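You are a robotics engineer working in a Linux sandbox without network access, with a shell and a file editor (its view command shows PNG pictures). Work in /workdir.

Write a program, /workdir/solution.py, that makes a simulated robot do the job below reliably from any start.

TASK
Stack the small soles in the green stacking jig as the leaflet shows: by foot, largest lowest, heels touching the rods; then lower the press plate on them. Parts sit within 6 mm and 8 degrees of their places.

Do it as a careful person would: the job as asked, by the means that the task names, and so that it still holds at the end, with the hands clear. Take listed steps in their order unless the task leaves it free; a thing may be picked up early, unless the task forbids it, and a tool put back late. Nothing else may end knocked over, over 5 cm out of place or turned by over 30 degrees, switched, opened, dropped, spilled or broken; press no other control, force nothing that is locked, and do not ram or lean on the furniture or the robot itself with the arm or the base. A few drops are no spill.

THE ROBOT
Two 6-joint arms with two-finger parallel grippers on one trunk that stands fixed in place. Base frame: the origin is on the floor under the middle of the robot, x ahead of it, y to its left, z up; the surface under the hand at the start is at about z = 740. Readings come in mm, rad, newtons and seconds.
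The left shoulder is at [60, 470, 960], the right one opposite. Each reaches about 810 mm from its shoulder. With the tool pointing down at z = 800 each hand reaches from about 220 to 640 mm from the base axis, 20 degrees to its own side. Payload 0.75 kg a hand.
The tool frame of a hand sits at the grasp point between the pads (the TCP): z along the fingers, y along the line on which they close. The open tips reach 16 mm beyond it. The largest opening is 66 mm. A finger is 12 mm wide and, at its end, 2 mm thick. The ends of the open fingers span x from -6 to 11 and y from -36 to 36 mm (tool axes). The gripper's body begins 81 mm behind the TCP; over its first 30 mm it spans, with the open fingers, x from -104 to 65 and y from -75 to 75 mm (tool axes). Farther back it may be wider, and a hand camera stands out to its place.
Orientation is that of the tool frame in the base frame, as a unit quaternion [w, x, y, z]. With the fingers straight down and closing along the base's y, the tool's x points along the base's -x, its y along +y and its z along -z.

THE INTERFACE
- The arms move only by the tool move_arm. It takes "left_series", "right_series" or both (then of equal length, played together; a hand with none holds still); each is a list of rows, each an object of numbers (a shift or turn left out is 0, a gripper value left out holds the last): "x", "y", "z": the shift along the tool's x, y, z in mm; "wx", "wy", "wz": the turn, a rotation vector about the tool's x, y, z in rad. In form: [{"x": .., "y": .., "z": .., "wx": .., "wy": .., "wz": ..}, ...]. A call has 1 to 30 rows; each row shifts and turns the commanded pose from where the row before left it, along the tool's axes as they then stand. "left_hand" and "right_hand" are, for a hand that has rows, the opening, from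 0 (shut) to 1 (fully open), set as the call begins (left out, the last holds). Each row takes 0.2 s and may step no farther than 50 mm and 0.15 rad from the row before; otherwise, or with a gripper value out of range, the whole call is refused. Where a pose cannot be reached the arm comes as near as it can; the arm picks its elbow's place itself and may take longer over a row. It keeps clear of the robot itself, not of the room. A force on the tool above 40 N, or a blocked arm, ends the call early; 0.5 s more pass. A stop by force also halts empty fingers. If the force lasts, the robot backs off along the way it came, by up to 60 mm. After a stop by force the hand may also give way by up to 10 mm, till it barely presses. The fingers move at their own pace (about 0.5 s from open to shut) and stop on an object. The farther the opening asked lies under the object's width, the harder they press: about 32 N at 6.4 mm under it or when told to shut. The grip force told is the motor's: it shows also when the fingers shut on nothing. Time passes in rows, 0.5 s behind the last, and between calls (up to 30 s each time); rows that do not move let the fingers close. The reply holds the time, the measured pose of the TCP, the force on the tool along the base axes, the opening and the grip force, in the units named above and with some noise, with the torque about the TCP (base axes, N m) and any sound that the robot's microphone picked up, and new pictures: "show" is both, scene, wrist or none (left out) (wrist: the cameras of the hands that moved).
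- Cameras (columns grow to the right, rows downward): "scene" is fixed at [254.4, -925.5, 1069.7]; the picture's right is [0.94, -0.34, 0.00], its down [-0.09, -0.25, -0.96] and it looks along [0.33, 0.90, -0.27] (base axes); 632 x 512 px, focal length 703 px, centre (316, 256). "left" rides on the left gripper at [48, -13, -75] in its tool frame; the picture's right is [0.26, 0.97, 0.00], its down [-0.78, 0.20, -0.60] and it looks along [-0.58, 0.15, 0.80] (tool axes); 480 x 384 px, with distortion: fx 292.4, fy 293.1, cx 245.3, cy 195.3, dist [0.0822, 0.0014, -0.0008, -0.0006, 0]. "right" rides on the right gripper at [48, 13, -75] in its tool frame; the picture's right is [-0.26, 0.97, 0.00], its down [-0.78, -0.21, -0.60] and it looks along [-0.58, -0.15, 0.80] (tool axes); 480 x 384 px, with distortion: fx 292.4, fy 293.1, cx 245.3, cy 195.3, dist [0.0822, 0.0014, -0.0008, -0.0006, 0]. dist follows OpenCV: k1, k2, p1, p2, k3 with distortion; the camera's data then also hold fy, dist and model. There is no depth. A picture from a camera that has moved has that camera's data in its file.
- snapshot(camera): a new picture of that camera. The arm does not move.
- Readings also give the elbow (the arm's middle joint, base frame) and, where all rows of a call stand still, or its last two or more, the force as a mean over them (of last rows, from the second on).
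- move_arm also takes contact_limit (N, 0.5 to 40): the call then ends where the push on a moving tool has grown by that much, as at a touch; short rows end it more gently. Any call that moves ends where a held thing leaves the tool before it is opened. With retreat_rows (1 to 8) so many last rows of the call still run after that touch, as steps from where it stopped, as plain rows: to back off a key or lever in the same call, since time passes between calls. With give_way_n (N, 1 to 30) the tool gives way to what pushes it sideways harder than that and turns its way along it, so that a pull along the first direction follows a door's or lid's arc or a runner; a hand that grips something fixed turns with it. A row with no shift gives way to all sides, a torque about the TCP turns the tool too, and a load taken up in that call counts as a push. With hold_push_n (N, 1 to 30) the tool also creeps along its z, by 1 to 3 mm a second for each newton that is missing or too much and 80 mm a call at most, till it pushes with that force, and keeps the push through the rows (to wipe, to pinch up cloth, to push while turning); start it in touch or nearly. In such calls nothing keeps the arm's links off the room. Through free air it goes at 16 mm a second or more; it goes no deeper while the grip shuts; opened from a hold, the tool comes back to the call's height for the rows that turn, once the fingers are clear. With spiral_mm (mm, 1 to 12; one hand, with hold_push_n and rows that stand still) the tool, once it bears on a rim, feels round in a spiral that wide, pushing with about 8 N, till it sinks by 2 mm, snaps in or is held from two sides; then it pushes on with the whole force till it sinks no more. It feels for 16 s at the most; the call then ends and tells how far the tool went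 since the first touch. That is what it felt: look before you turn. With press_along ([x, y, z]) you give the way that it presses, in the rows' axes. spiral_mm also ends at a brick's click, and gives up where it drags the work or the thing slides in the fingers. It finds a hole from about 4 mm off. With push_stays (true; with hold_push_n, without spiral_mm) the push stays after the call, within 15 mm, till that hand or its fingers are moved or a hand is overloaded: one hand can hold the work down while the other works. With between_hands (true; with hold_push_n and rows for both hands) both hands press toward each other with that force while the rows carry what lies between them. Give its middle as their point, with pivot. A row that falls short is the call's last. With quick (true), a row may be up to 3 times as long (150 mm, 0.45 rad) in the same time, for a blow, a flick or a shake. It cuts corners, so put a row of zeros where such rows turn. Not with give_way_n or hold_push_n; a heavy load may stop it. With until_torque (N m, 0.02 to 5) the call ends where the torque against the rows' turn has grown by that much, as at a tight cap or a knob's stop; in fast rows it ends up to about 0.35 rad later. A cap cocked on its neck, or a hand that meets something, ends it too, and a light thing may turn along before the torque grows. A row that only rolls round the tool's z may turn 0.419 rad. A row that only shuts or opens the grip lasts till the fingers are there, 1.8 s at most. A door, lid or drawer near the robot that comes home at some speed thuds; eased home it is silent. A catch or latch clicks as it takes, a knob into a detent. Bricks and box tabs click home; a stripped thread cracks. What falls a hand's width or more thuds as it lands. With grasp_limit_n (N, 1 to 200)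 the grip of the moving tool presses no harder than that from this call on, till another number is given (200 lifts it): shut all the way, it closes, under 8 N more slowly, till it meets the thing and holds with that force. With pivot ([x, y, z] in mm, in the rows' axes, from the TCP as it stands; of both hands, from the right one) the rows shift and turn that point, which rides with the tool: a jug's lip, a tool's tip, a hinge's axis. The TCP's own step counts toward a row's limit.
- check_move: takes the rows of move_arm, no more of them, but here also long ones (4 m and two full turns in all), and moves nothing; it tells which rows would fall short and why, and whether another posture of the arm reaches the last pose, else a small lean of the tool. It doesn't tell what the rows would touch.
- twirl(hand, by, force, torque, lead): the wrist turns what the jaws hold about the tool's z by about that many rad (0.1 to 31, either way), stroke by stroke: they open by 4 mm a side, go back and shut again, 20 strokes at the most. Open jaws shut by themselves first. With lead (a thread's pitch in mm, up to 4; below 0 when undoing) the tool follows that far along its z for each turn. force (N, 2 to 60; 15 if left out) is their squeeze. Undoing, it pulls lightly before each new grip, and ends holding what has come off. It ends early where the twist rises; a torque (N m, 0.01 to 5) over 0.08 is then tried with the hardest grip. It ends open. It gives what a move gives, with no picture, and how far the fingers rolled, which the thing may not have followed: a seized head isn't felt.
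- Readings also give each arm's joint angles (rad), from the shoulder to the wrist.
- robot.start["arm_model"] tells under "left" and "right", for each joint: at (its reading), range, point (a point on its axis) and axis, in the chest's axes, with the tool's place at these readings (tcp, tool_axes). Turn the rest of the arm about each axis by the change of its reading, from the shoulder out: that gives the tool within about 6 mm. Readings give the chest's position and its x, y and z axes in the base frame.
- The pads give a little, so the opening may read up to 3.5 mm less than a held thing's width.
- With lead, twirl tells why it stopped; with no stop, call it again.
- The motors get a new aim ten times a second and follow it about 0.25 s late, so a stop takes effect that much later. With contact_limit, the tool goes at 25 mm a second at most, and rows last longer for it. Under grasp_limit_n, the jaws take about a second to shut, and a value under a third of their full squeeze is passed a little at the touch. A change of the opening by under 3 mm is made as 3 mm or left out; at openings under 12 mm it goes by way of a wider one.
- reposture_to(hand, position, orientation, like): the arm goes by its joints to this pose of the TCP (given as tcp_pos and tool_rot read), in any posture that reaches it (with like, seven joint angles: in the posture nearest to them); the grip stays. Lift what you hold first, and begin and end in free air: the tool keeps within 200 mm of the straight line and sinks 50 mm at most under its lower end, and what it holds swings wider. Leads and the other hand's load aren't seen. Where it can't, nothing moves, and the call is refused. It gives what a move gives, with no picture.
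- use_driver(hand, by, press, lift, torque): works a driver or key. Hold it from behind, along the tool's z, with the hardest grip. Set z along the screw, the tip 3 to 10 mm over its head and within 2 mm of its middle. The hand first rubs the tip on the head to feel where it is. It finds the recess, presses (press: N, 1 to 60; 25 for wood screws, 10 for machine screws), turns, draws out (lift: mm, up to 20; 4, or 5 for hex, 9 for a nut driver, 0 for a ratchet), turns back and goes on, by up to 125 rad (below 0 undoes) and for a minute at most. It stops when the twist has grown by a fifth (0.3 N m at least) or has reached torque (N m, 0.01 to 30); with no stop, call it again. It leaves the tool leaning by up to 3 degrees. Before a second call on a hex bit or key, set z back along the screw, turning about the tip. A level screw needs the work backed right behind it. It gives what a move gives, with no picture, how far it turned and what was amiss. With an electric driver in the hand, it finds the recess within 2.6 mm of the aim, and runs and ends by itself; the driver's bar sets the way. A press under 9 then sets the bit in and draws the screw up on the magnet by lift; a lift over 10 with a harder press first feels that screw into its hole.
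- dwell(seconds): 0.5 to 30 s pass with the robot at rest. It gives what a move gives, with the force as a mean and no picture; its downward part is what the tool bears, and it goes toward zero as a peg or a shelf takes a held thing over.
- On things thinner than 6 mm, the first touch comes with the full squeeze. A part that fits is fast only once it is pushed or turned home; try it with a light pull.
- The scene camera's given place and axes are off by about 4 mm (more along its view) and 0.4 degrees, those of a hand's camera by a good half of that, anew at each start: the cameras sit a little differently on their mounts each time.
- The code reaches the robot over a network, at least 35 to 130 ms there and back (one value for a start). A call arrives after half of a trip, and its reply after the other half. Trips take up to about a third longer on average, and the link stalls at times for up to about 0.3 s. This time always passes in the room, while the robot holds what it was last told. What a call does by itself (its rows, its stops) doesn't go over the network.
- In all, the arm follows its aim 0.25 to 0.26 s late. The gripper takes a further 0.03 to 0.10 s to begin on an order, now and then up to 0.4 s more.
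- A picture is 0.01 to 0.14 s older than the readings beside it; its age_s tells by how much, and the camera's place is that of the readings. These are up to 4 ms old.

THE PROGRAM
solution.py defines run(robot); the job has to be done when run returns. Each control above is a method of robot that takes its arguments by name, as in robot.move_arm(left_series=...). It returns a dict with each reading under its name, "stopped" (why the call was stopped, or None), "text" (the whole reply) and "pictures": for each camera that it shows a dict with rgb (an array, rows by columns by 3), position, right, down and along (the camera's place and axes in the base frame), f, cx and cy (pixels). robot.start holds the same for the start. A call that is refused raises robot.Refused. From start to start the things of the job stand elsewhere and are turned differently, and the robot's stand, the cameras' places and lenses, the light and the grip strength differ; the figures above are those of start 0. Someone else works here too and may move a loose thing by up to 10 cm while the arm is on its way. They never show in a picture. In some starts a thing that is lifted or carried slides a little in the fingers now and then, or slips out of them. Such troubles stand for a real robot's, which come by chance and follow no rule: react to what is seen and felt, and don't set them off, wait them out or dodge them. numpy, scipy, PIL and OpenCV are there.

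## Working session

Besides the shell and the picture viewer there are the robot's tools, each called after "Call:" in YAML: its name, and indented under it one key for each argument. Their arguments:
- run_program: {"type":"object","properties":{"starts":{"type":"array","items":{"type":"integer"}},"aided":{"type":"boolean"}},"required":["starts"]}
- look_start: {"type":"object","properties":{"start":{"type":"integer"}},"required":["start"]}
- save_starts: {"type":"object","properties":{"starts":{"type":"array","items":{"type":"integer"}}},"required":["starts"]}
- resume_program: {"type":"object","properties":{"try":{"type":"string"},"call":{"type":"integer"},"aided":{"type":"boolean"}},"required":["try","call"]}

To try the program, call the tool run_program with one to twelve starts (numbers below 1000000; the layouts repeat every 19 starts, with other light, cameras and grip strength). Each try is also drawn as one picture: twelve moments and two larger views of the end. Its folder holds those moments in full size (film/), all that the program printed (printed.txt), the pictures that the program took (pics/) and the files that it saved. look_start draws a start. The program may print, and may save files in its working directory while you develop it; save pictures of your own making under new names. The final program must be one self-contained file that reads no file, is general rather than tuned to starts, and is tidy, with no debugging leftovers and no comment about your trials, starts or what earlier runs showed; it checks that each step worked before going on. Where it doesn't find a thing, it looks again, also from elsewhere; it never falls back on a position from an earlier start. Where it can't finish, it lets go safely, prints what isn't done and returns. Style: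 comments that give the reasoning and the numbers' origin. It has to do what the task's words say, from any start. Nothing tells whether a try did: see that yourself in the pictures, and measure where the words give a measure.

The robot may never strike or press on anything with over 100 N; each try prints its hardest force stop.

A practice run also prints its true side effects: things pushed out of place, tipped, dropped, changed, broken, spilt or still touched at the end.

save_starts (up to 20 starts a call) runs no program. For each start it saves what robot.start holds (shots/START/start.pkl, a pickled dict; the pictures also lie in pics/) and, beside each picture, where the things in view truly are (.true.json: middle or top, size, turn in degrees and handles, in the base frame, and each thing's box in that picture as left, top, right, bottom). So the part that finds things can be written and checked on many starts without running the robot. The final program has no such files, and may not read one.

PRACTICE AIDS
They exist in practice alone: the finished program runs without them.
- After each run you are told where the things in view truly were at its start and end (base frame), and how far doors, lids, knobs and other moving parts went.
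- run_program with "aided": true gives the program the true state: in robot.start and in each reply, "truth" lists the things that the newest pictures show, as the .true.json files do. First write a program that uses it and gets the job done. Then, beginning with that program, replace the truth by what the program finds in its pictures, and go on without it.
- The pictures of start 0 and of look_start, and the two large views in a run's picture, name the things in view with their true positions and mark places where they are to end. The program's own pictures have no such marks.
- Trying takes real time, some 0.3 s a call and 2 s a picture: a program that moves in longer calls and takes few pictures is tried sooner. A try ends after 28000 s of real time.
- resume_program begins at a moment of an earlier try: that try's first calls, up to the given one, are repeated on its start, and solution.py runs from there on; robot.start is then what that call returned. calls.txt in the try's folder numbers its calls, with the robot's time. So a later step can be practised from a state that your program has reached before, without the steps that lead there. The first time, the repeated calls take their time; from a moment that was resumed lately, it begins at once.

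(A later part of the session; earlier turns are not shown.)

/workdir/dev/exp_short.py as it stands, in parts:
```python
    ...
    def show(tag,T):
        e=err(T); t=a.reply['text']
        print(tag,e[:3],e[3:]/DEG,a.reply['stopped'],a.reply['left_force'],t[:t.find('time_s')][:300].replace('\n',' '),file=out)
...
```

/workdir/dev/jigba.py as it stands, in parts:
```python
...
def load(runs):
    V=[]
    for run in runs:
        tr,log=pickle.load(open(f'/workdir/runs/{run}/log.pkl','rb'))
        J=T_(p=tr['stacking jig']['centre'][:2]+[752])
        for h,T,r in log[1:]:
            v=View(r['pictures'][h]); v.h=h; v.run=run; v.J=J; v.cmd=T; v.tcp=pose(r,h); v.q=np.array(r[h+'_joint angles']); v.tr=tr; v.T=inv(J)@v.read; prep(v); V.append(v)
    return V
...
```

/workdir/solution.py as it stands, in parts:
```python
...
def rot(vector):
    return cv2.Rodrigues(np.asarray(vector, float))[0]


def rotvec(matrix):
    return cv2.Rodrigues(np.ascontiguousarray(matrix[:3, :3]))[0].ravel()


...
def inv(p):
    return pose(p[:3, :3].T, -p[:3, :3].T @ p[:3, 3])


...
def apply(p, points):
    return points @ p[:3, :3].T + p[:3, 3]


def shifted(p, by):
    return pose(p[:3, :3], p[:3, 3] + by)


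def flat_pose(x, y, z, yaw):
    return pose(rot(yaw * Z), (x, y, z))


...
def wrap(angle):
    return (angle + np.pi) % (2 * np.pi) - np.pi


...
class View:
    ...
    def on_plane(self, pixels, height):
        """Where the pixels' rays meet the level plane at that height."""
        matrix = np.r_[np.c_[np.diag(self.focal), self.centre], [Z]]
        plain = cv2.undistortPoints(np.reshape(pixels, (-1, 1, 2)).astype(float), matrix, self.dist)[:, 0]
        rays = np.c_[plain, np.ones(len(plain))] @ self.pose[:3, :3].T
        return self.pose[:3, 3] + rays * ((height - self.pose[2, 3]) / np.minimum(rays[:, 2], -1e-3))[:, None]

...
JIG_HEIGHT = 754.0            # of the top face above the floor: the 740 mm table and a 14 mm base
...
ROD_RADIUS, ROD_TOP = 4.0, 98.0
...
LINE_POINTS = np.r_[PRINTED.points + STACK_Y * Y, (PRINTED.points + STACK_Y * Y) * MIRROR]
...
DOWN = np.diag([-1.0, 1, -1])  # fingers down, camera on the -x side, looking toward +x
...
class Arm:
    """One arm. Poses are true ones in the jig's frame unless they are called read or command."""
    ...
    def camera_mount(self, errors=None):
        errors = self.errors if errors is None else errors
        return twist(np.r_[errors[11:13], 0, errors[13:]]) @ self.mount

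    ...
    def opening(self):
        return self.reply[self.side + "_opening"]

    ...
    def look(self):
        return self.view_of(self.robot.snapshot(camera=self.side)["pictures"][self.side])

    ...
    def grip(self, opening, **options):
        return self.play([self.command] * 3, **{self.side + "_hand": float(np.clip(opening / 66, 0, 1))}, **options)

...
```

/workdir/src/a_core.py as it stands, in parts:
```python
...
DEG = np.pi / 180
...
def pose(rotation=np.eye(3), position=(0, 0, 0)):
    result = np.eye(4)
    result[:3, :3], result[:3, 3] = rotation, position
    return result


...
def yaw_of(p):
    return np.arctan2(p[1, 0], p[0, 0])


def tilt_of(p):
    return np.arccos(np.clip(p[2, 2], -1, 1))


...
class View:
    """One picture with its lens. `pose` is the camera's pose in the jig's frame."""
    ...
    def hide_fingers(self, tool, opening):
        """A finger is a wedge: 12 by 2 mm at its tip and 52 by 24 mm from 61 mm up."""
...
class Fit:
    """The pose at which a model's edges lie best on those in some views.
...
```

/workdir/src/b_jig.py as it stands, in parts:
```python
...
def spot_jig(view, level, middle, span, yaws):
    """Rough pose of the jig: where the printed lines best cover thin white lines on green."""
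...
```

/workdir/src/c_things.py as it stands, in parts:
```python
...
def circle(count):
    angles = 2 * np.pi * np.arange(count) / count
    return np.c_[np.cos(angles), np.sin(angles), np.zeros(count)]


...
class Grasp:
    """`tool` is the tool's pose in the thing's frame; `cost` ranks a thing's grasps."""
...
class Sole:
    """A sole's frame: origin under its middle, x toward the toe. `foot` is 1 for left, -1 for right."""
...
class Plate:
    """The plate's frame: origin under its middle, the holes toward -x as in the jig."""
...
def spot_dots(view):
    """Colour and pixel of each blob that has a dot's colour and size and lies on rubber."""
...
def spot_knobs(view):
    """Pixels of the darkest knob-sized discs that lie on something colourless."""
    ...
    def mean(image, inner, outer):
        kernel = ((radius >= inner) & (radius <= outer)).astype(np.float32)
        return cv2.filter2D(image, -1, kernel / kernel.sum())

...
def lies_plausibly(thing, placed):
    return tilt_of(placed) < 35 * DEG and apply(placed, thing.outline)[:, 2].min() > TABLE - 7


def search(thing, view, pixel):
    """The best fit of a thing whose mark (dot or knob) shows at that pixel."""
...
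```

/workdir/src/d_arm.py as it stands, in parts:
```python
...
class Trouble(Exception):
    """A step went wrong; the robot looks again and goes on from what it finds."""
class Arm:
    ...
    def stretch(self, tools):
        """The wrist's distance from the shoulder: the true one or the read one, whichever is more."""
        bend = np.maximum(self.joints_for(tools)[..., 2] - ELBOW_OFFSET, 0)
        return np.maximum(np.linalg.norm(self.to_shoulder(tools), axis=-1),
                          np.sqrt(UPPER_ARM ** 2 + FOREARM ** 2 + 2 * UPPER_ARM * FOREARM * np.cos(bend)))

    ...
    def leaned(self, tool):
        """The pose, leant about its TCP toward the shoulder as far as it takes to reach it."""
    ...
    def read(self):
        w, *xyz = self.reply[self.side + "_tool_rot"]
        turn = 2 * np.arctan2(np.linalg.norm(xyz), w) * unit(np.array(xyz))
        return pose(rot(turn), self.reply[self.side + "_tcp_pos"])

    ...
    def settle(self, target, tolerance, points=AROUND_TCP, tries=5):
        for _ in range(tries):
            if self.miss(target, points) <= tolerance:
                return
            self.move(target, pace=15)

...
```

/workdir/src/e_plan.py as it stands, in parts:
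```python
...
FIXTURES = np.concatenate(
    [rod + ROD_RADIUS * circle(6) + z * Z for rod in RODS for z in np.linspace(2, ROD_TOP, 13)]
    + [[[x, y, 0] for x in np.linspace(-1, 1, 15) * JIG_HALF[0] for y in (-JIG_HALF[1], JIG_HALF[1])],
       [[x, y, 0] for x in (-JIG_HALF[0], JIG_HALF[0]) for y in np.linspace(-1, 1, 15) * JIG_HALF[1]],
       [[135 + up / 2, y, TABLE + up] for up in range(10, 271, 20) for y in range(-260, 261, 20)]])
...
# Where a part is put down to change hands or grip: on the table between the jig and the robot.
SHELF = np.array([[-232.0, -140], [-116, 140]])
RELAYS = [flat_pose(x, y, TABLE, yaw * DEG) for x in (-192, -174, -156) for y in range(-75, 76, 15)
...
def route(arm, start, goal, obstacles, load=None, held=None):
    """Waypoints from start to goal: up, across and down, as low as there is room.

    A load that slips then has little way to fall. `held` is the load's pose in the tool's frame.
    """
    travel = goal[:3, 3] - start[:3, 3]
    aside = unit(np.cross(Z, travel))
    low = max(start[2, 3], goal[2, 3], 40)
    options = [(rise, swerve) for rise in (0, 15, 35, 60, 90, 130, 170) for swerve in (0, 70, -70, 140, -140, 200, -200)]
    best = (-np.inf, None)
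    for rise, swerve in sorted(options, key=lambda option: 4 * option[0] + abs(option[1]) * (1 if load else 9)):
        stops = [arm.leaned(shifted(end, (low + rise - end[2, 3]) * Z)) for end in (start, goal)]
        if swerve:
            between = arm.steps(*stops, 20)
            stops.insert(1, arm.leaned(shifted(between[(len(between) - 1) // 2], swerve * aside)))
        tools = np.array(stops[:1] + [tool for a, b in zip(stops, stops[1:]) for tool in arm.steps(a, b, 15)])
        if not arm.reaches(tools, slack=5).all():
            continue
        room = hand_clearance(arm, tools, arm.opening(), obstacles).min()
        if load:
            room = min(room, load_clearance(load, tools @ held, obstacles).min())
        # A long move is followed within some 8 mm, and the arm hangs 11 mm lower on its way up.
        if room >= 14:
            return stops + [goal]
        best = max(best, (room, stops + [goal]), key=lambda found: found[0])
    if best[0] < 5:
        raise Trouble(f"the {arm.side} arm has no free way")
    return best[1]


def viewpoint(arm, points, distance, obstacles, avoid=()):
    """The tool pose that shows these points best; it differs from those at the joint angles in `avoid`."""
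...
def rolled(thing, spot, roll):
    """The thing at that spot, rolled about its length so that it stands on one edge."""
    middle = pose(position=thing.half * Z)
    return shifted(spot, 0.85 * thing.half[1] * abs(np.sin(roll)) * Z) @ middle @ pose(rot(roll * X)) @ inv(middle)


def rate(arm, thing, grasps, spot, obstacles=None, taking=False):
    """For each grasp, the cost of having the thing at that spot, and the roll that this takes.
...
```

View /workdir/v/a.png

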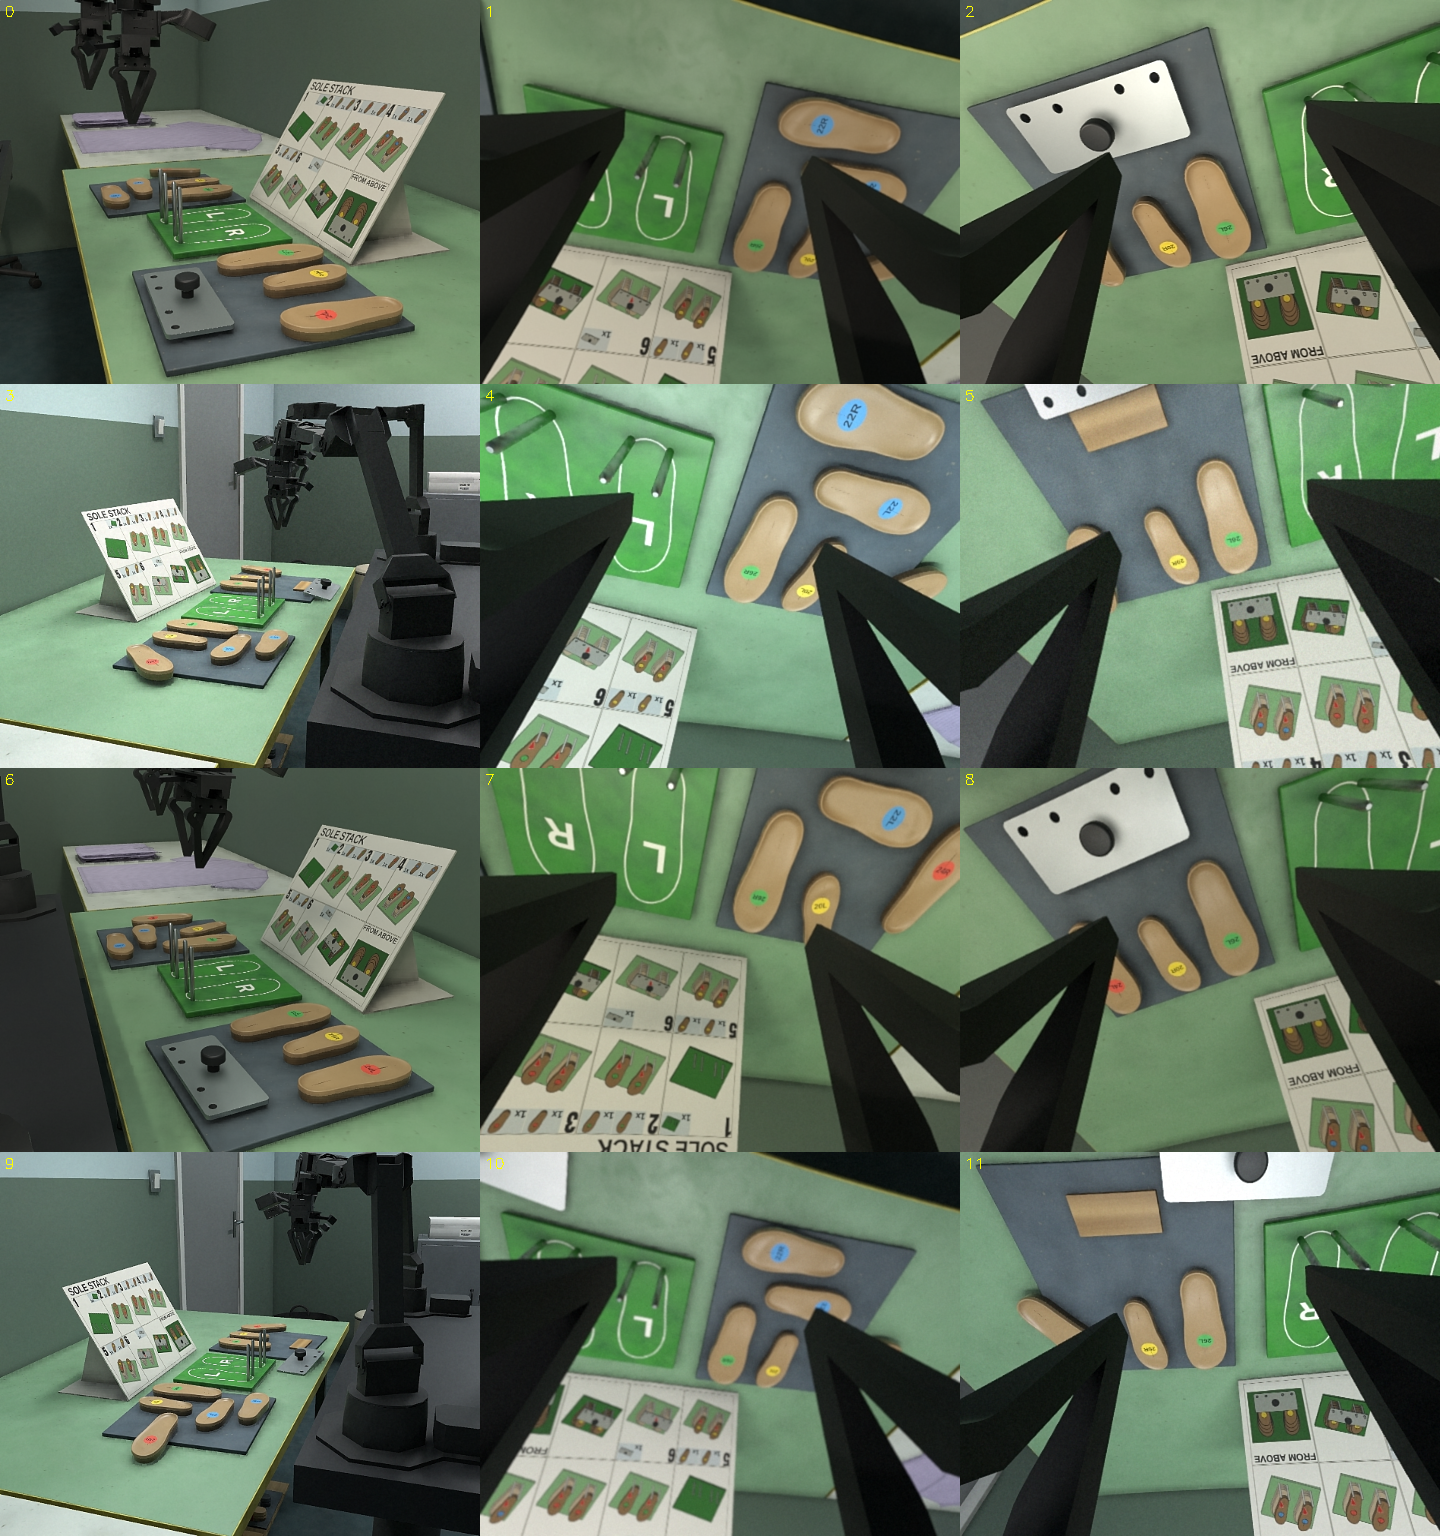

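```bash
cd /workdir && ls runs/005_start7/pics | head; cat runs/005_start7/pics/$(ls runs/005_start7/pics | head -1) | head -c 600; echo; du -sh runs/*; df -h /workdir | tail -1; cat > /tmp/a.py <<'EOF'
exec(open('/workdir/dev/common.py').read())
import json,time
for n in range(19):
    s=pickle.load(open(f'shots/{n}/start.pkl','rb')); T={}
    for f in sorted(glob.glob(f'/workdir/shots/{n}/pics/*.true.json')):
        for t in json.load(open(f))['things']: T[t['name']]=t
    j=np.array(T['stacking jig']['centre'][:2]); out=[]
    t0=time.time()
    for c in ('scene','left','right'):
        v=View(s['pictures'][c])
        if c!='scene':
            class R: start=s
            a=Arm(R,c); v.hide_fingers(a.read(),66)
        J=spot_jig(v,754,(450,0),(250,350),np.arange(0,360,4)*DEG)
        f=Fit(match_lines,[v],J,[.05,.05,.1,20,20,10],(10,8,6,4,3,2,2))
        out.append('%s n%d s%.2f d%s yaw%.1f tilt%.1f'%(c[0],f.count,f.share,np.round(f.pose[:3,3]-np.r_[j,754]),yaw_of(f.pose)/DEG,tilt_of(f.pose)/DEG))
    print(n,' | '.join(out),'%.1f'%(time.time()-t0))
EOF
python3 /tmp/a.py
```

```text
000_left.json
000_left.png
000_right.json
000_right.png
000_scene.json
000_scene.png
006_left.json
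006_left.png
009_left.json
009_left.png
{"position": [290.9, 88.1, 1118.6], "right": [-0.2525, 0.9675, 0.0168], "down": [0.7823, 0.1939, 0.5919], "along": [0.5694, 0.1627, -0.8058], "f": 292.4, "cx": 245.3, "cy": 195.3, "fy": 293.1, "dist": [0.0822, 0.0014, -0.0008, -0.0006, 0], "model": "radial", "age_s": 0.048}
928K	runs/002_start8
4.6M	runs/003_start0
42M	runs/004_start12
41M	runs/004_start7
64M	runs/005_start7
4.2M	runs/006_start0
4.8M	runs/006_start7
4.4M	runs/007_start0
4.9M	runs/007_start7
4.3M	runs/008_start0
4.3M	runs/009_start0
4.6M	runs/009_start26
7.4M	runs/010_start14
12M	runs/011_start0
/dev/vda        252G  1.7G   80G   2% /
0 s n204 s0.85 d[-8. -3. -4.] yaw0.2 tilt0.3 | l n109 s0.91 d[16. 11. -2.] yaw0.6 tilt3.0 | r n33 s0.80 d[-11.  18.   5.] yaw4.7 tilt0.8 0.5
1 s n223 s0.93 d[4. 3. 2.] yaw-0.2 tilt0.3 | l n99 s0.76 d[ 13. -12.  14.] yaw-2.3 tilt0.6 | r n56 s0.98 d[-3. 17.  1.] yaw-1.7 tilt2.0 0.4
2 s n217 s0.90 d[-5. -3.  6.] yaw-0.2 tilt0.2 | l n108 s0.94 d[-5.  1. -1.] yaw0.4 tilt0.7 | r n64 s0.89 d[  5. -12.  -9.] yaw0.4 tilt2.0 0.4
3 s n221 s0.92 d[-6.  2.  8.] yaw0.1 tilt0.4 | l n75 s0.97 d[-8. 10. -8.] yaw2.0 tilt2.9 | r n56 s1.00 d[9. 3. 2.] yaw-1.9 tilt1.7 0.5
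4 s n178 s0.74 d[  7.   2. -14.] yaw0.1 tilt0.5 | l n84 s0.62 d[-35.   0.   4.] yaw-0.4 tilt3.4 | r n89 s0.97 d[-16.  -4.  -6.] yaw4.3 tilt2.0 0.4
5 s n219 s0.91 d[-1.  7.  0.] yaw0.2 tilt0.3 | l n127 s0.88 d[-23. -17.  -8.] yaw-2.3 tilt3.5 | r n44 s0.33 d[-100.  -38.   -3.] yaw-99.8 tilt1.9 0.4
6 s n223 s0.93 d[ 2.  0. -9.] yaw0.1 tilt0.4 | l n93 s0.88 d[ -6. -22.   8.] yaw-0.8 tilt2.7 | r n54 s0.38 d[167. -87.  -5.] yaw-4.0 tilt5.8 0.4
7 s n221 s0.92 d[-5. 11.  5.] yaw0.3 tilt0.5 | l n142 s0.87 d[-14. -11.   3.] yaw-2.5 tilt2.0 | r n61 s0.39 d[ -16. -102.  -12.] yaw-2.8 tilt5.2 0.5
8 s n214 s0.89 d[-6.  7.  2.] yaw0.3 tilt0.1 | l n149 s1.00 d[-24. -13.   2.] yaw0.7 tilt4.5 | r n80 s0.95 d[  8. -21. -16.] yaw2.4 tilt4.5 0.4
9 s n224 s0.93 d[ 3. -3. -0.] yaw0.2 tilt0.3 | l n169 s0.88 d[ 6. -4.  6.] yaw1.2 tilt1.8 | r n39 s0.31 d[-80. -49. -19.] yaw-94.9 tilt7.9 0.4
10 s n216 s0.90 d[7. 6. 6.] yaw-0.1 tilt0.4 | l n91 s0.93 d[ 2.  2. -0.] yaw-2.8 tilt2.5 | r n31 s0.26 d[ 62. -44. -25.] yaw-160.0 tilt7.5 0.4
11 s n193 s0.80 d[  5. -12.  -3.] yaw-0.1 tilt0.2 | l n85 s0.94 d[-18. -27.   1.] yaw-0.2 tilt3.8 | r n76 s0.90 d[ 3. -9. -4.] yaw-5.8 tilt3.2 0.4
12 s n218 s0.91 d[  0. -12.  10.] yaw-0.0 tilt0.6 | l n154 s0.93 d[-7. -2.  0.] yaw0.4 tilt1.5 | r n40 s0.89 d[-14. -11. -12.] yaw2.2 tilt1.7 0.4
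13 s n224 s0.93 d[ 9. -0. -1.] yaw0.2 tilt0.2 | l n133 s0.86 d[-13. -14.  -1.] yaw0.4 tilt2.7 | r n45 s0.87 d[-12.  -1.   6.] yaw-3.4 tilt3.3 0.4
14 s n209 s0.87 d[ 3. -1. -3.] yaw0.1 tilt0.2 | l n111 s0.87 d[ -0. -16.   2.] yaw-1.7 tilt1.4 | r n20 s0.40 d[   5. -111.  -11.] yaw-173.8 tilt2.9 0.4
15 s n216 s0.90 d[2. 5. 3.] yaw0.2 tilt0.3 | l n132 s0.89 d[ 3.  6. -6.] yaw-0.7 tilt1.2 | r n16 s0.22 d[ -40. -120.    1.] yaw-8.2 tilt1.1 0.4
16 s n220 s0.92 d[-2. 12.  7.] yaw0.5 tilt0.3 | l n111 s0.87 d[ -2. -10.   0.] yaw-2.8 tilt0.7 | r n36 s0.39 d[-184.  -34.   -9.] yaw-96.9 tilt2.9 0.4
17 s n225 s0.94 d[11. -3. -1.] yaw-0.0 tilt0.2 | l n119 s0.84 d[-22. -31.  -7.] yaw0.1 tilt5.3 | r n57 s0.88 d[-2. 14.  8.] yaw0.7 tilt1.4 0.4
18 s n223 s0.93 d[-3.  2.  1.] yaw-0.4 tilt0.1 | l n116 s0.88 d[-6.  0. -3.] yaw1.1 tilt2.2 | r n54 s0.86 d[-11.  -1.   1.] yaw-0.2 tilt0.8 0.4
```

```bash
cd /workdir && cat > src/f_job.py <<'EOF'


# ---------------------------------------------------------------- the job

# Places to look at, the likeliest first: the boards beside the jig, the table before it, then all round.
SURVEY = [(x, side * y) for x, y in ((0, 230), (-130, 270), (0, 380), (-170, 70), (0, 50), (-150, 430),
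                                     (130, 350), (0, 520), (-150, 560), (150, 500)) for side in (1, -1)]
# Sigmas (3 turns, 3 shifts) of a thing that was seen before, and of one in the hand, where the
# pads fix its roll and its place between them.
SEEN_BEFORE = (0.03, 0.03, 0.06, 4, 4, 2)
IN_HAND = (0.035, 0.09, 0.05, 6, 1.5, 4)


class Job:
    def __init__(self, robot):
        self.robot = robot
        self.arms = [Arm(robot, side) for side in ("left", "right")]
        self.soles = [Sole(colour, foot) for colour in SIZES for foot in (1, -1)]
        self.plate = Plate()
        self.things = self.soles + [self.plate]
        self.out = list(self.arms)    # the arms that are not parked
        self.hints = []               # places where something showed that needs a closer look
        self.load = self.held = None  # the thing in the hand, and its pose in the tool's frame

    # -- getting about

    def obstacles(self, but=None):
        return np.concatenate([FIXTURES] + [apply(thing.pose, thing.body) for thing in self.things
                                            if thing.pose is not None and thing is not but])

    def park(self, arm):
        rest = arm.base @ pose(DOWN, (280, 420 * arm.sign, 1020))
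        arm.move(*route(arm, arm.tool(), rest, self.obstacles()), pace=45)
        self.out.remove(arm)

    def travel(self, arm, goal):
        """Only one arm is out at a time."""
        for other in [other for other in self.out if other is not arm]:
            self.park(other)
        self.out = [arm]
        arm.move(*route(arm, arm.tool(), goal, self.obstacles(self.load), self.load, self.held),
                 pace=25 if self.load else 40)

    def look_at(self, points, distance, arm=None, avoid=()):
        """Looks with the arm that is out, unless the other one is much nearer."""
        if arm is None:
            arm = min(self.arms, key=lambda arm: np.linalg.norm(apply(arm.base, arm.shoulder) - points.mean(0))
                      - 150 * (arm in self.out))
        if arm.opening() < WIDEST - 4:
            arm.grip(WIDEST)
        self.travel(arm, viewpoint(arm, points, distance, self.obstacles(), avoid))
        return arm.look()

    # -- the jig and the arms' errors

    def find_jig(self):
        def pictures():
            yield View(self.robot.start["pictures"]["scene"])
            for arm in self.arms:
                yield arm.view_of(self.robot.start["pictures"][arm.side])
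            for arm in self.arms:
                for y, yaw in ((250, 0), (100, -45), (250, 45)):
                    arm.move(pose(rot(yaw * arm.sign * DEG * Z) @ DOWN, (330, y * arm.sign, 1050)))
                    yield arm.look()
                arm.move(pose(DOWN, (280, 420 * arm.sign, 1050)))

        for view in pictures():
            rough = spot_jig(view, JIG_HEIGHT, (450, 0), (250, 350), np.arange(0, 360, 4) * DEG)
            fit = Fit(match_lines, [view], rough, (0.05, 0.05, 0.1, 20, 20, 10), (10, 8, 6, 4, 3, 2, 2))
            if fit.share > 0.65 and fit.count > 70:
                for arm in self.arms:
                    arm.base = inv(flat_pose(*fit.pose[:2, 3], JIG_HEIGHT, yaw_of(fit.pose)))
                return
        raise Trouble("the jig is not to be seen")

    def calibrate(self, arm):
        """Each picture of the jig's print tells where the camera truly is. Six from different
        postures bring the hand from some 15 mm and 5 degrees to under 1 mm and 0.1 degrees."""
        postures = []
        for distance in (330, 290, 250) * 4:
            view = self.look_at(LINE_POINTS[::6], distance, arm, postures)
            postures.append(view.joints)
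            rough = spot_jig(view, 0, (0, 0), (60, 60), np.arange(-10, 11, 2) * DEG)
            fit = Fit(match_lines, [view], rough, [0.1] * 3 + [20] * 3, (10, 8, 6, 4, 3, 2, 2), pivot=view.pose)
            if fit.share > 0.7 and fit.count > 100:
                arm.calibrate(view, inv(fit.pose) @ view.pose, fit.information)
            if len(arm.sightings) == 6:
                return
        raise Trouble(f"the {arm.side} hand's camera does not show the jig clearly")

    # -- finding the parts

    def note(self, view):
        """Takes in the parts that a picture shows where none was known to be."""
        def known(thing, pixel):
            if thing.pose is None:
                return False
            mark = apply(thing.pose, thing.mark)
            return np.linalg.norm(view.on_plane(pixel, mark[2])[0] - mark) < DOT_RADIUS

        for colour, pixel in spot_dots(view):
            pair = [sole for sole in self.soles if sole.colour == colour]
            if any(known(sole, pixel) for sole in pair):
                continue
            (other, _), (fit, sole) = sorted(((search(sole, view, pixel), sole) for sole in pair),
                                             key=lambda found: found[0].score)
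            if fit.share < 0.7 or not lies_plausibly(sole, fit.pose):
                continue
            # The feet differ by the bend of the toe, so most of the outline has to show.
            if fit.score > max(60, 1.3 * other.score):
                sole.pose, sole.stacked = fit.pose, False
            else:
                self.hints.append(apply(fit.pose, sole.edge[::4]))
        for pixel in spot_knobs(view):
            if not known(self.plate, pixel):
                fit = search(self.plate, view, pixel)
                if fit.share > 0.8 and fit.count > 90 and lies_plausibly(self.plate, fit.pose):
                    self.plate.pose, self.plate.stacked = fit.pose, False
                elif fit.share > 0.8 and fit.count > 30:
                    self.hints.append(apply(fit.pose, self.plate.edge[::3]))

    def survey(self, wanted):
        """Looks round until all these things are found."""
        def missing():
            return [thing for thing in wanted if thing.pose is None]

        places = list(SURVEY)
        while missing() and places:
            # Of the likeliest places left, one on the side of the arm that is out saves a change of arms.
            place = max(places[:5], key=lambda place: self.out[0].sign * place[1] > 0)
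            places.remove(place)
            self.hints = []
            try:
                self.note(self.look_at((*place, 10) + 110 * circle(16), 330))
                for hint in self.hints[:3]:
                    if missing():
                        self.note(self.look_at(hint, 230))
            except Trouble as trouble:
                print(trouble)
        return not missing()

    def track(self, thing, view):
        fit = Fit(thing.match, [view], thing.pose, SEEN_BEFORE, (7, 5, 3, 2, 2))
        if fit.share > 0.7 and fit.count > 25:
            thing.pose = fit.pose
            return True
        return False

    def inspect(self, thing):
        """Measures where a thing lies now, and seeks it if it is gone."""
        for _ in range(3):
            if thing.pose is None and not self.survey([thing]):
                break
            view = self.look_at(apply(thing.pose, thing.edge[::3]), 210)
            self.note(view)
            if self.track(thing, view):
                return
            thing.pose = None
        raise Trouble(f"the {thing.name} is not to be found")

    # -- handling

    def pick(self, arm, thing, grasp, roll):
        def target(above):
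            return arm.leaned(shifted(rolled(thing, thing.pose, roll) @ grasp.tool, above * Z))

        self.travel(arm, target(60))
        arm.grip(grasp.opening)
        for above in (24, 24):
            if not self.track(thing, arm.look()):
                raise Trouble(f"the {thing.name} is no longer where it was")
            arm.move(target(above), pace=15)
            arm.settle(target(above), 1.5)
        arm.move(target(0), pace=10)
        arm.settle(target(0), 2, tries=2)
        arm.grip(0)
        self.load, self.held = thing, inv(arm.tool()) @ thing.pose
        self.held = inv(grasp.tool)
        if abs(arm.opening() - grasp.width) > 7:
            raise Trouble(f"the fingers did not close on the {thing.name}")
        arm.move(target(45), pace=12)
        self.regard(arm)

    def regard(self, arm):
        """Measures how the load sits in the hand."""
        view = arm.look()
        fit = Fit(self.load.match, [view], view.tool @ self.held, IN_HAND, (10, 7, 5, 3, 2, 2))
        if fit.share < 0.6:
            raise Trouble(f"the {self.load.name} does not show in the hand")
        self.held = inv(view.tool) @ fit.pose

    def aim(self, arm, spot):
        """The tool's pose that has the load at that spot."""
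        grasp = Grasp(inv(self.held), arm.opening(), 0)
        cost, roll = rate(arm, self.load, [grasp], spot)
        if not np.isfinite(cost[0]):
            raise Trouble(f"the {self.load.name} cannot be put down as it is held")
        return rolled(self.load, spot, roll[0]) @ grasp.tool

    def let_go(self, arm, spot, away):
        arm.grip(min(arm.opening() + 16, WIDEST))
        self.load.pose, self.load, self.held = spot, None, None
        tool = arm.tool()
        arm.move(*(arm.leaned(shifted(tool, away * step + up * Z)) for step, up in ((3, 15), (8, 35), (8, 60))), pace=15)

    def lay(self, arm, spot):
        self.travel(arm, arm.leaned(shifted(self.aim(arm, spot), 30 * Z)))
        self.regard(arm)
        target = self.aim(arm, spot)
        arm.move(shifted(target, 10 * Z), pace=12)
        arm.move(shifted(target, -2 * Z), pace=6, touching=True)
        self.let_go(arm, spot, 0 * X)

    def stack(self, arm):
        spot = self.load.goal
        self.travel(arm, arm.leaned(shifted(self.aim(arm, spot), 25 * X + 25 * Z)))
        self.regard(arm)
        target = self.aim(arm, spot)
        near = arm.leaned(shifted(target, 6 * X + 7 * Z))
        arm.move(near, pace=12)
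        arm.settle(near, 1.5)
        arm.move(shifted(target, -2 * X + 2 * Z), pace=4, touching=True)
        arm.move(shifted(target, -2 * X - 2 * Z), pace=4, touching=True)
        self.let_go(arm, spot, X)

    def thread(self, arm):
        spot = self.plate.goal
        rise = ROD_TOP - spot[2, 3]
        self.travel(arm, arm.leaned(shifted(self.aim(arm, spot), (rise + 25) * Z)))
        self.regard(arm)
        near = shifted(self.aim(arm, spot), (rise + 5) * Z)
        arm.move(near, pace=10)
        self.regard(arm)
        target = self.aim(arm, spot)
        arm.settle(shifted(target, (rise + 5) * Z), 0.7, apply(self.held, Plate.HOLES), tries=8)
        arm.move(shifted(target, (rise - 8) * Z), pace=3, touching=True)
        arm.look()
        arm.move(shifted(target, -2 * Z), pace=4, touching=True)
        arm.look()
        self.let_go(arm, spot, 0 * X)

    def seated(self, thing):
        off = inv(thing.goal) @ thing.pose
        return np.linalg.norm(off[:2, 3]) < 3 and abs(off[2, 3]) < 5 and abs(yaw_of(off)) < 3 * DEG and tilt_of(off) < 4 * DEG

    def advance(self, thing):
        """One step toward having the thing in its place."""
        self.inspect(thing)
        if self.seated(thing):
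            thing.stacked = True
            return
        arm, grasp, roll, spot = plan(thing, self.arms, self.obstacles(thing))
        self.pick(arm, thing, grasp, roll)
        if spot is not thing.goal:
            self.lay(arm, spot)
        elif thing is self.plate:
            self.thread(arm)
        else:
            self.stack(arm)

    def work(self):
        self.find_jig()
        for arm in self.arms:
            self.calibrate(arm)
        self.survey(self.things)
        for _ in range(40):
            todo = [thing for thing in self.things if not thing.stacked]
            if not todo:
                break
            self.advance(todo[0])
        for arm in list(self.out):
            self.park(arm)


def run(robot):
    Job(robot).work()
EOF
cat > dev/harness.py <<'EOF'


# ======== development harness (never part of the final file)
import pickle, sys, time, traceback
LOG = []; _views = []; _truth = {}
class _Spy:
    def __init__(s, robot): s._r = robot; s.n = 0; s.start = robot.start; s.Refused = robot.Refused; s.t = 0; s.keep(robot.start)
    def keep(s, r):
        s.truth = {t['name']: t for t in (r.get('truth') or [])}; _truth.update(s.truth); s.t = r.get('time_s', s.t)
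    def __getattr__(s, k):
        f = getattr(s._r, k)
        def g(**kw):
            r = f(**kw); s.n += 1; s.keep(r)
            if k != 'snapshot':
                side = 'left' if 'left_series' in kw else 'right'
                LOG.append(dict(k='call', n=s.n, t=s.t, name=k, side=side, stopped=r.get('stopped'), force=r.get(side + '_force'), opening=r.get(side + '_opening'), text=r['text'] if r.get('stopped') or 'thud' in r['text'] or 'sound' in r['text'].lower() else None))
            return r
        return g
def _say(*a):
    with open('trace.txt', 'a') as f: print('%3d %5.0f' % (SPY.n, SPY.t), *a, file=f)
def _p(p): return 'None' if p is None else '(%.1f %.1f %.1f y%.1f r%.1f p%.1f)' % (*p[:3, 3], yaw_of(p) / DEG, np.arcsin(p[2, 1]) / DEG, -np.arcsin(p[2, 0]) / DEG)
def _tr(thing):
    t = SPY.truth.get(thing.name); j = _truth.get('stacking jig')
    if not t or not j: return ''
    c = np.array(t['centre']) - np.r_[j['centre'][:2], 754]
    return 'true(%.0f %.0f %.1f y%.0f t%s)' % (c[0], c[1], c[2] - (17 if isinstance(thing, Plate) else 9.5), wrap((t['yaw'] - j['yaw']) * DEG) / DEG, t.get('tilt'))
_view_of = Arm.view_of
def view_of(s, picture):
    v = _view_of(s, picture); v.id = len(_views); v.n = SPY.n
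    _views.append(dict(png=cv2.imencode('.png', v.rgb)[1], focal=v.focal, centre=v.centre, dist=v.dist, pose=v.pose, tool=v.tool, joints=v.joints, side=s.side, opening=s.opening(), mount=s.camera_mount(s.errors), n=SPY.n, truth=SPY.truth, read=v.read))
    return v
Arm.view_of = view_of
_fit = Fit.__init__
def fit_init(s, match, views, start, *a, **k):
    _fit(s, match, views, start, *a, **k)
    who = sys._getframe(1).f_code.co_name; thing = getattr(match, '__self__', None); name = thing.name if thing else 'jig'
    LOG.append(dict(k='fit', who=who, name=name, view=getattr(views[-1], 'id', None), start=start, pose=s.pose, share=s.share, count=s.count, score=s.score))
    if who != 'search': _say('   fit', who, name, 'v%s' % getattr(views[-1], 'id', None), 'n%d s%.2f' % (s.count, s.share), _p(s.pose), 'd' + _p(inv(start) @ s.pose), _tr(thing) if thing else '')
Fit.__init__ = fit_init
_move = Arm.move
def move(s, *targets, **k):
    try: _move(s, *targets, **k)
    finally:
        m = s.tool(); T = targets[-1]
        LOG.append(dict(k='move', n=SPY.n, side=s.side, target=T, tool=m, who=sys._getframe(1).f_code.co_name, trim=s.trim, heading=s.heading))
        _say('      mv', s.side[0], sys._getframe(1).f_code.co_name, np.round(T[:3, 3]), 'miss', np.round(m[:3, 3] - T[:3, 3], 1), np.round(rotvec(m @ inv(T)) / DEG, 1), 'F', s.reply[s.side + '_force'], 'o', s.opening(), 'st%.0f' % s.stretch(T))
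Arm.move = move
_plan = plan
def plan(thing, *a, **k):
    arm, g, roll, spot = r = _plan(thing, *a, **k); z = g.tool[:3, 2]
    _say('PLAN', thing.name, arm.side, 'F' if g.tool[0, 0] > 0 else 'U', 'x%.0f lean%.0f/%.0f roll%.0f' % ((g.tool[:3, 3] + 16 * z)[0], np.arctan2(z[0], -z[2]) / DEG, np.arctan2(z[1], -z[2]) / DEG, roll / DEG), 'goal' if spot is thing.goal else 'relay' + _p(spot))
    return r
_tinit = Trouble.__init__
def tinit(s, *a): _tinit(s, *a); _say('TROUBLE', *a)
Trouble.__init__ = tinit
_run = run
def run(robot):
    global SPY
    np.set_printoptions(precision=1, suppress=True, linewidth=170)
    SPY = _Spy(robot); t0 = time.time()
    try: _run(SPY)
    except BaseException: print(traceback.format_exc()[-900:])
    finally:
        pickle.dump(dict(log=LOG, views=_views), open('log.pkl', 'wb')); print('calls', SPY.n, 'sim', round(SPY.t), 'real', round(time.time() - t0))
EOF
cat > build.sh <<'EOF'
#!/bin/sh
# build.sh dev -> with the logging harness; build.sh -> the plain program
cd /workdir
cat src/[a-z]_*.py > solution.py
[ "$1" = dev ] && cat dev/harness.py >> solution.py
python3 -m py_compile solution.py && wc -l solution.py
EOF
chmod +x build.sh
sed -i 's/low = max(start\[2, 3\], goal\[2, 3\], 40)/low = max(start[2, 3], goal[2, 3], 60)/; s/SHELF = np.array(\[\[-232.0, -140\], \[-116, 140\]\])/SHELF = np.array([[-232.0, -165], [-116, 165]])/' src/e_plan.py
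./build.sh dev
```

```text
1207 solution.py
```

Call:
run_program:
  starts: [8]
  aided: true

```text
start 8: the program ran to its end; ended at 129 s after 62 calls; force stops 0; side effects: stack l26 is still touched; picture: runs/012_start8/film.png
truly, at the start (base frame, mm): red-dot right sole middle [415.0, 542.0, 758.0], turned 86.0 degrees; yellow-dot left sole middle [489.0, 419.0, 758.0], turned 111.0 degrees; green-dot right sole middle [452.0, 322.0, 758.0], turned -92.0 degrees; blue-dot left sole middle [348.0, 420.0, 758.0], turned -4.0 degrees; green-dot left sole middle [462.0, -87.0, 758.0], turned -83.0 degrees; yellow-dot right sole middle [487.0, -172.0, 758.0], turned -80.0 degrees; red-dot left sole middle [483.0, -264.0, 758.0], turned -88.0 degrees; blue-dot right sole middle [280.0, 370.0, 758.0], turned 179.0 degrees; press plate middle [318.0, -187.0, 773.0], turned -85.0 degrees; press plate board middle [417.0, -179.0, 748.0], turned -85.0 degrees; stacking jig middle [440.0, 120.0, 796.0], turned -90.0 degrees; sole board middle [400.0, 410.0, 744.0], turned -90.0 degrees; stacking leaflet middle [705.0, 136.0, 873.0], turned -88.0 degrees
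truly, at the end (base frame, mm): red-dot right sole middle [415.0, 542.0, 758.0], turned 86.0 degrees; yellow-dot left sole middle [489.0, 419.0, 758.0], turned 111.0 degrees; green-dot right sole middle [452.0, 322.0, 758.0], turned -92.0 degrees; blue-dot left sole middle [348.0, 420.0, 758.0], turned -4.0 degrees; green-dot left sole middle [462.0, -87.0, 758.0], turned -82.0 degrees; yellow-dot right sole middle [487.0, -172.0, 758.0], turned -80.0 degrees; red-dot left sole middle [483.0, -264.0, 758.0], turned -88.0 degrees; blue-dot right sole middle [280.0, 370.0, 758.0], turned 179.0 degrees; press plate middle [318.0, -187.0, 773.0], turned -85.0 degrees; press plate board middle [417.0, -179.0, 748.0], turned -85.0 degrees; stacking jig middle [440.0, 120.0, 796.0], turned -90.0 degrees; sole board middle [400.0, 410.0, 744.0], turned -90.0 degrees; stacking leaflet middle [705.0, 136.0, 873.0], turned -88.0 degrees
Traceback (most recent call last):
  File "solution.py", line 1204, in run
    try: _run(SPY)
         ~~~~^^^^^
  File "solution.py", line 1143, in run
    Job(robot).work()
    ~~~~~~~~~~~~~~~^^
  File "solution.py", line 1137, in work
    self.advance(todo[0])
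    ~~~~~~~~~~~~^^^^^^^^^
  File "solution.py", line 1120, in advance
    self.pick(arm, thing, grasp, roll)
    ~~~~~~~~~^^^^^^^^^^^^^^^^^^^^^^^^^
  File "solution.py", line 1047, in pick
    raise Trouble(f"the fingers did not close on the {thing.name}")
<run_path>.Trouble: the fingers did not close on the green-dot left sole

calls 62 sim 130 real 53
```

```bash
cd /workdir && cut -c1-200 runs/012_start8/trace.txt
```

```text
  0     0    fit find_jig jig vNone n214 s0.89 (434.3 127.0 756.1 y0.3 r0.1 p0.0) d(-1.7 -3.0 2.1 y0.3 r0.1 p0.0) 
  1     3       mv r park [-157. -546.  266.] miss [-0.1  1.2 -1.9] [0.6 0.3 0. ] F [1.4, 0.1, 1.9] o 65.9 st344
  2     5       mv l travel [-57.  22. 236.] miss [-1.  -2.4  1.8] [ 0.2  0.1 -0.1] F [1.4, -0.5, 1.6] o 65.9 st507
  3     5    fit calibrate jig v0 n190 s0.99 (-14.5 -12.5 0.0 y0.9 r-2.1 p4.3) d(3.5 -0.7 0.0 y-1.1 r-2.1 p4.3) 
  4     9       mv l travel [-74. -49. 181.] miss [ 2.   1.9 -0.7] [ 0.1 -0.3 -0.1] F [0.3, -0.7, 2.3] o 65.9 st446
  5     9    fit calibrate jig v1 n204 s0.94 (9.1 6.7 0.5 y0.3 r0.7 p1.1) d(1.1 -1.3 0.5 y0.3 r0.7 p1.1) 
  6    11       mv l travel [-37. -58. 146.] miss [-0.3  0.3 -1.7] [-0.2  0.2  0.3] F [0.7, 0.0, 2.2] o 65.9 st513
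  7    11    fit calibrate jig v2 n199 s0.93 (0.8 -0.0 0.6 y0.0 r0.1 p0.1) d(0.8 -0.0 0.6 y0.0 r0.1 p0.1) 
  8    14       mv l travel [-118.   38.  211.] miss [ 0.8 -0.4 -0.7] [0.1 0.  0. ] F [2.4, -2.9, 0.2] o 65.9 st338
  9    14    fit calibrate jig v3 n226 s0.94 (0.6 0.6 0.4 y0.1 r-0.0 p0.1) d(0.6 0.6 0.4 y0.1 r-0.0 p0.1) 
 10    17       mv l travel [-24. -42. 200.] miss [-1.6  0.7  0. ] [ 0.3  0.5 -0.3] F [-2.1, 1.1, 0.2] o 65.9 st565
 11    17    fit calibrate jig v4 n189 s0.95 (0.3 0.2 -0.0 y0.0 r-0.1 p-0.1) d(0.3 0.2 -0.0 y0.0 r-0.1 p-0.1) 
 13    25       mv l travel [ 30.  14. 159.] miss [ 0.9 -1.4  0.1] [-0.4 -0.2 -0.1] F [1.4, -0.5, 2.3] o 65.9 st471
 14    25    fit calibrate jig v5 n209 s0.98 (0.1 -0.2 0.1 y0.0 r0.1 p-0.0) d(0.1 -0.2 0.1 y0.0 r0.1 p-0.0) 
 16    36       mv l park [-153.  294.  266.] miss [-2.4  0.7 -0.4] [-0.7 -0.6  0. ] F [0.3, -0.9, 0.0] o 65.9 st354
 17    40       mv r travel [-89. -64. 217.] miss [-0.8 -0.7 -1.8] [-0.8 -0.3  0.2] F [0.0, 0.7, 2.0] o 65.9 st516
 18    40    fit calibrate jig v6 n203 s0.93 (16.7 -13.3 -5.9 y2.9 r-4.1 p-3.6) d(0.9 2.6 -5.9 y-1.1 r-4.1 p-3.6) 
 19    42       mv r travel [-47.  -1. 195.] miss [ 2.  -0.2 10.8] [ 0.4 -0.4 -0.2] F [0.7, 1.3, 1.4] o 65.9 st580
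 20    42    fit calibrate jig v7 n210 s0.96 (-0.7 2.6 -2.0 y0.5 r-1.9 p-1.7) d(-0.7 0.6 -2.0 y0.5 r-1.9 p-1.7) 
 22    52       mv r travel [ 25. -50. 150.] miss [-0.4  0.9 -8.6] [-0.4  0.2 -0.3] F [-0.5, 1.2, 0.6] o 65.9 st574
 23    52    fit calibrate jig v8 n209 s0.98 (-0.3 1.1 -0.5 y-0.1 r-1.0 p-0.4) d(-0.3 1.1 -0.5 y-0.1 r-1.0 p-0.4) 
 24    54       mv r travel [ -21. -103.  220.] miss [ 1.1 -2.6 -9.9] [-0.4  0.6  0.1] F [4.4, 5.8, -0.8] o 65.9 st526
 25    54    fit calibrate jig v9 n208 s0.96 (-0.2 -0.8 -0.6 y-0.1 r-0.0 p-0.0) d(-0.2 1.2 -0.6 y-0.1 r-0.0 p-0.0) 
 26    56       mv r travel [ 13. -35. 197.] miss [0.9 0.6 8.5] [ 0.7 -0.5 -0.1] F [2.6, 2.7, 1.7] o 65.9 st592
 27    56    fit calibrate jig v10 n194 s0.98 (0.3 -0.1 0.1 y0.0 r0.0 p-0.1) d(0.3 -0.1 0.1 y0.0 r0.0 p-0.1) 
 28    62       mv r travel [ -26. -103.  120.] miss [-1.6  1.1 -1.6] [-0.1  0.   0.1] F [0.0, 0.6, 0.5] o 65.9 st579
 29    62    fit calibrate jig v11 n189 s0.94 (0.3 -1.3 -0.6 y-0.1 r-0.2 p-0.1) d(0.3 0.7 -0.6 y-0.1 r-0.2 p-0.1) 
 30    67       mv r travel [  47. -251.  244.] miss [ 0.4 -1.3 -5.7] [ 0.   0.6 -0.3] F [6.0, 4.2, 0.3] o 65.9 st522
 32    69       mv r travel [ -72. -300.  241.] miss [0.2 0.9 3.3] [ 0.1 -0.4  0.5] F [3.1, 2.7, 0.8] o 65.9 st413
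 34    72       mv r travel [  42. -424.  242.] miss [-3.7 -3.  -5. ] [ 0.1  0.9 -0.2] F [-4.3, -0.7, -0.5] o 65.9 st439
 36    75       mv r travel [-112.  -77.  243.] miss [ 0.2  1.3 -1.4] [-0.6 -0.8 -0.1] F [-2.5, -5.7, -0.9] o 65.9 st551
 39    87       mv r park [-157. -546.  266.] miss [3.1 1.1 2.1] [ 1.3 -0.5  0.1] F [2.3, 1.2, 1.6] o 65.9 st350
 40    89       mv l travel [-182.  240.  174.] miss [ 0.5  0.2 -1.2] [ 0.2  0.3 -0. ] F [0.5, -0.3, 1.3] o 65.9 st285
 42    95       mv l travel [  2. 178. 247.] miss [-4.   1.4 -4.7] [0.5 0.8 0. ] F [-2.8, 2.0, -0.2] o 65.9 st410
 44    97       mv l travel [-81. 204. 238.] miss [ 2.5 -2.7  0.1] [-0.7 -0.3  0.1] F [1.4, 0.1, 1.0] o 65.9 st374
 46    99       mv l travel [ 21. 328. 246.] miss [-3.8 -1.9 -1.2] [-0.4  0.7  0.2] F [-2.9, -0.3, -0.2] o 65.9 st395
 48   104       mv l travel [  -5. -187.  132.] miss [ 5.4  3.3 -4.4] [ 1.1 -1.  -0.1] F [-2.3, 2.7, 0.2] o 65.9 st586
 49   104    fit track green-dot left sole v20 n109 s1.00 (20.7 -205.9 -7.2 y7.0 r2.2 p-0.3) d(-0.0 1.3 -0.3 y-0.3 r-0.1 p-1.5) true(22 -207 -5.5 y7 t0)
 49   104 PLAN green-dot left sole right F x-22 lean5/0 roll0 relay(-192.0 -15.0 -14.0 y90.0 r0.0 p-0.0)
 50   112       mv l park [-153.  294.  266.] miss [ 0.3  0.6 -0.1] [-0.9 -0.8  0. ] F [2.8, -1.1, 1.1] o 65.9 st354
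 52   120       mv r travel [  -3. -209.   74.] miss [-0.5 -3.  -3.9] [-0.5  0.  -0. ] F [-0.7, -1.2, 0.8] o 65.9 st530
 54   121    fit track green-dot left sole v21 n71 s1.00 (19.7 -207.3 -7.2 y7.1 r1.6 p0.3) d(-1.2 -1.3 0.1 y0.2 r-0.6 p0.6) true(22 -207 -5.5 y7 t0)
 55   122       mv r pick [  -3. -210.   38.] miss [ 0.2 -1.4 -2.1] [-0.2 -0.1  0. ] F [-0.2, -0.7, 0.8] o 65.9 st528
 56   123       mv r settle [  -3. -210.   38.] miss [-0.8 -0.6 -1. ] [-0.   0.4  0. ] F [1.0, 1.6, -1.0] o 65.9 st528
 57   123    fit track green-dot left sole v22 n70 s1.00 (19.2 -207.3 -6.9 y7.2 r1.2 p0.2) d(-0.5 0.1 0.2 y0.0 r-0.4 p-0.1) true(22 -207 -5.5 y7 t0)
 58   124       mv r pick [  -4. -210.   39.] miss [ 1.3 -1.4 -0.3] [-0.2  0.2 -0.2] F [-1.2, -0.9, -0.8] o 65.9 st528
 59   126       mv r settle [  -4. -210.   39.] miss [ 1.1  0.3 -0.1] [ 0.  -0.  -0.2] F [1.9, 3.9, -1.1] o 65.9 st528
 60   127       mv r pick [  -4. -210.   15.] miss [1.5 1.2 2. ] [ 0.3 -0.2 -0.1] F [0.6, 0.6, 1.5] o 65.9 st527
 61   128       mv r settle [  -4. -210.   15.] miss [-0.4 -0.6 -1.5] [-0.2  0.2  0.3] F [-1.2, -1.5, 2.3] o 65.9 st527
 62   130 TROUBLE the fingers did not close on the green-dot left sole
```

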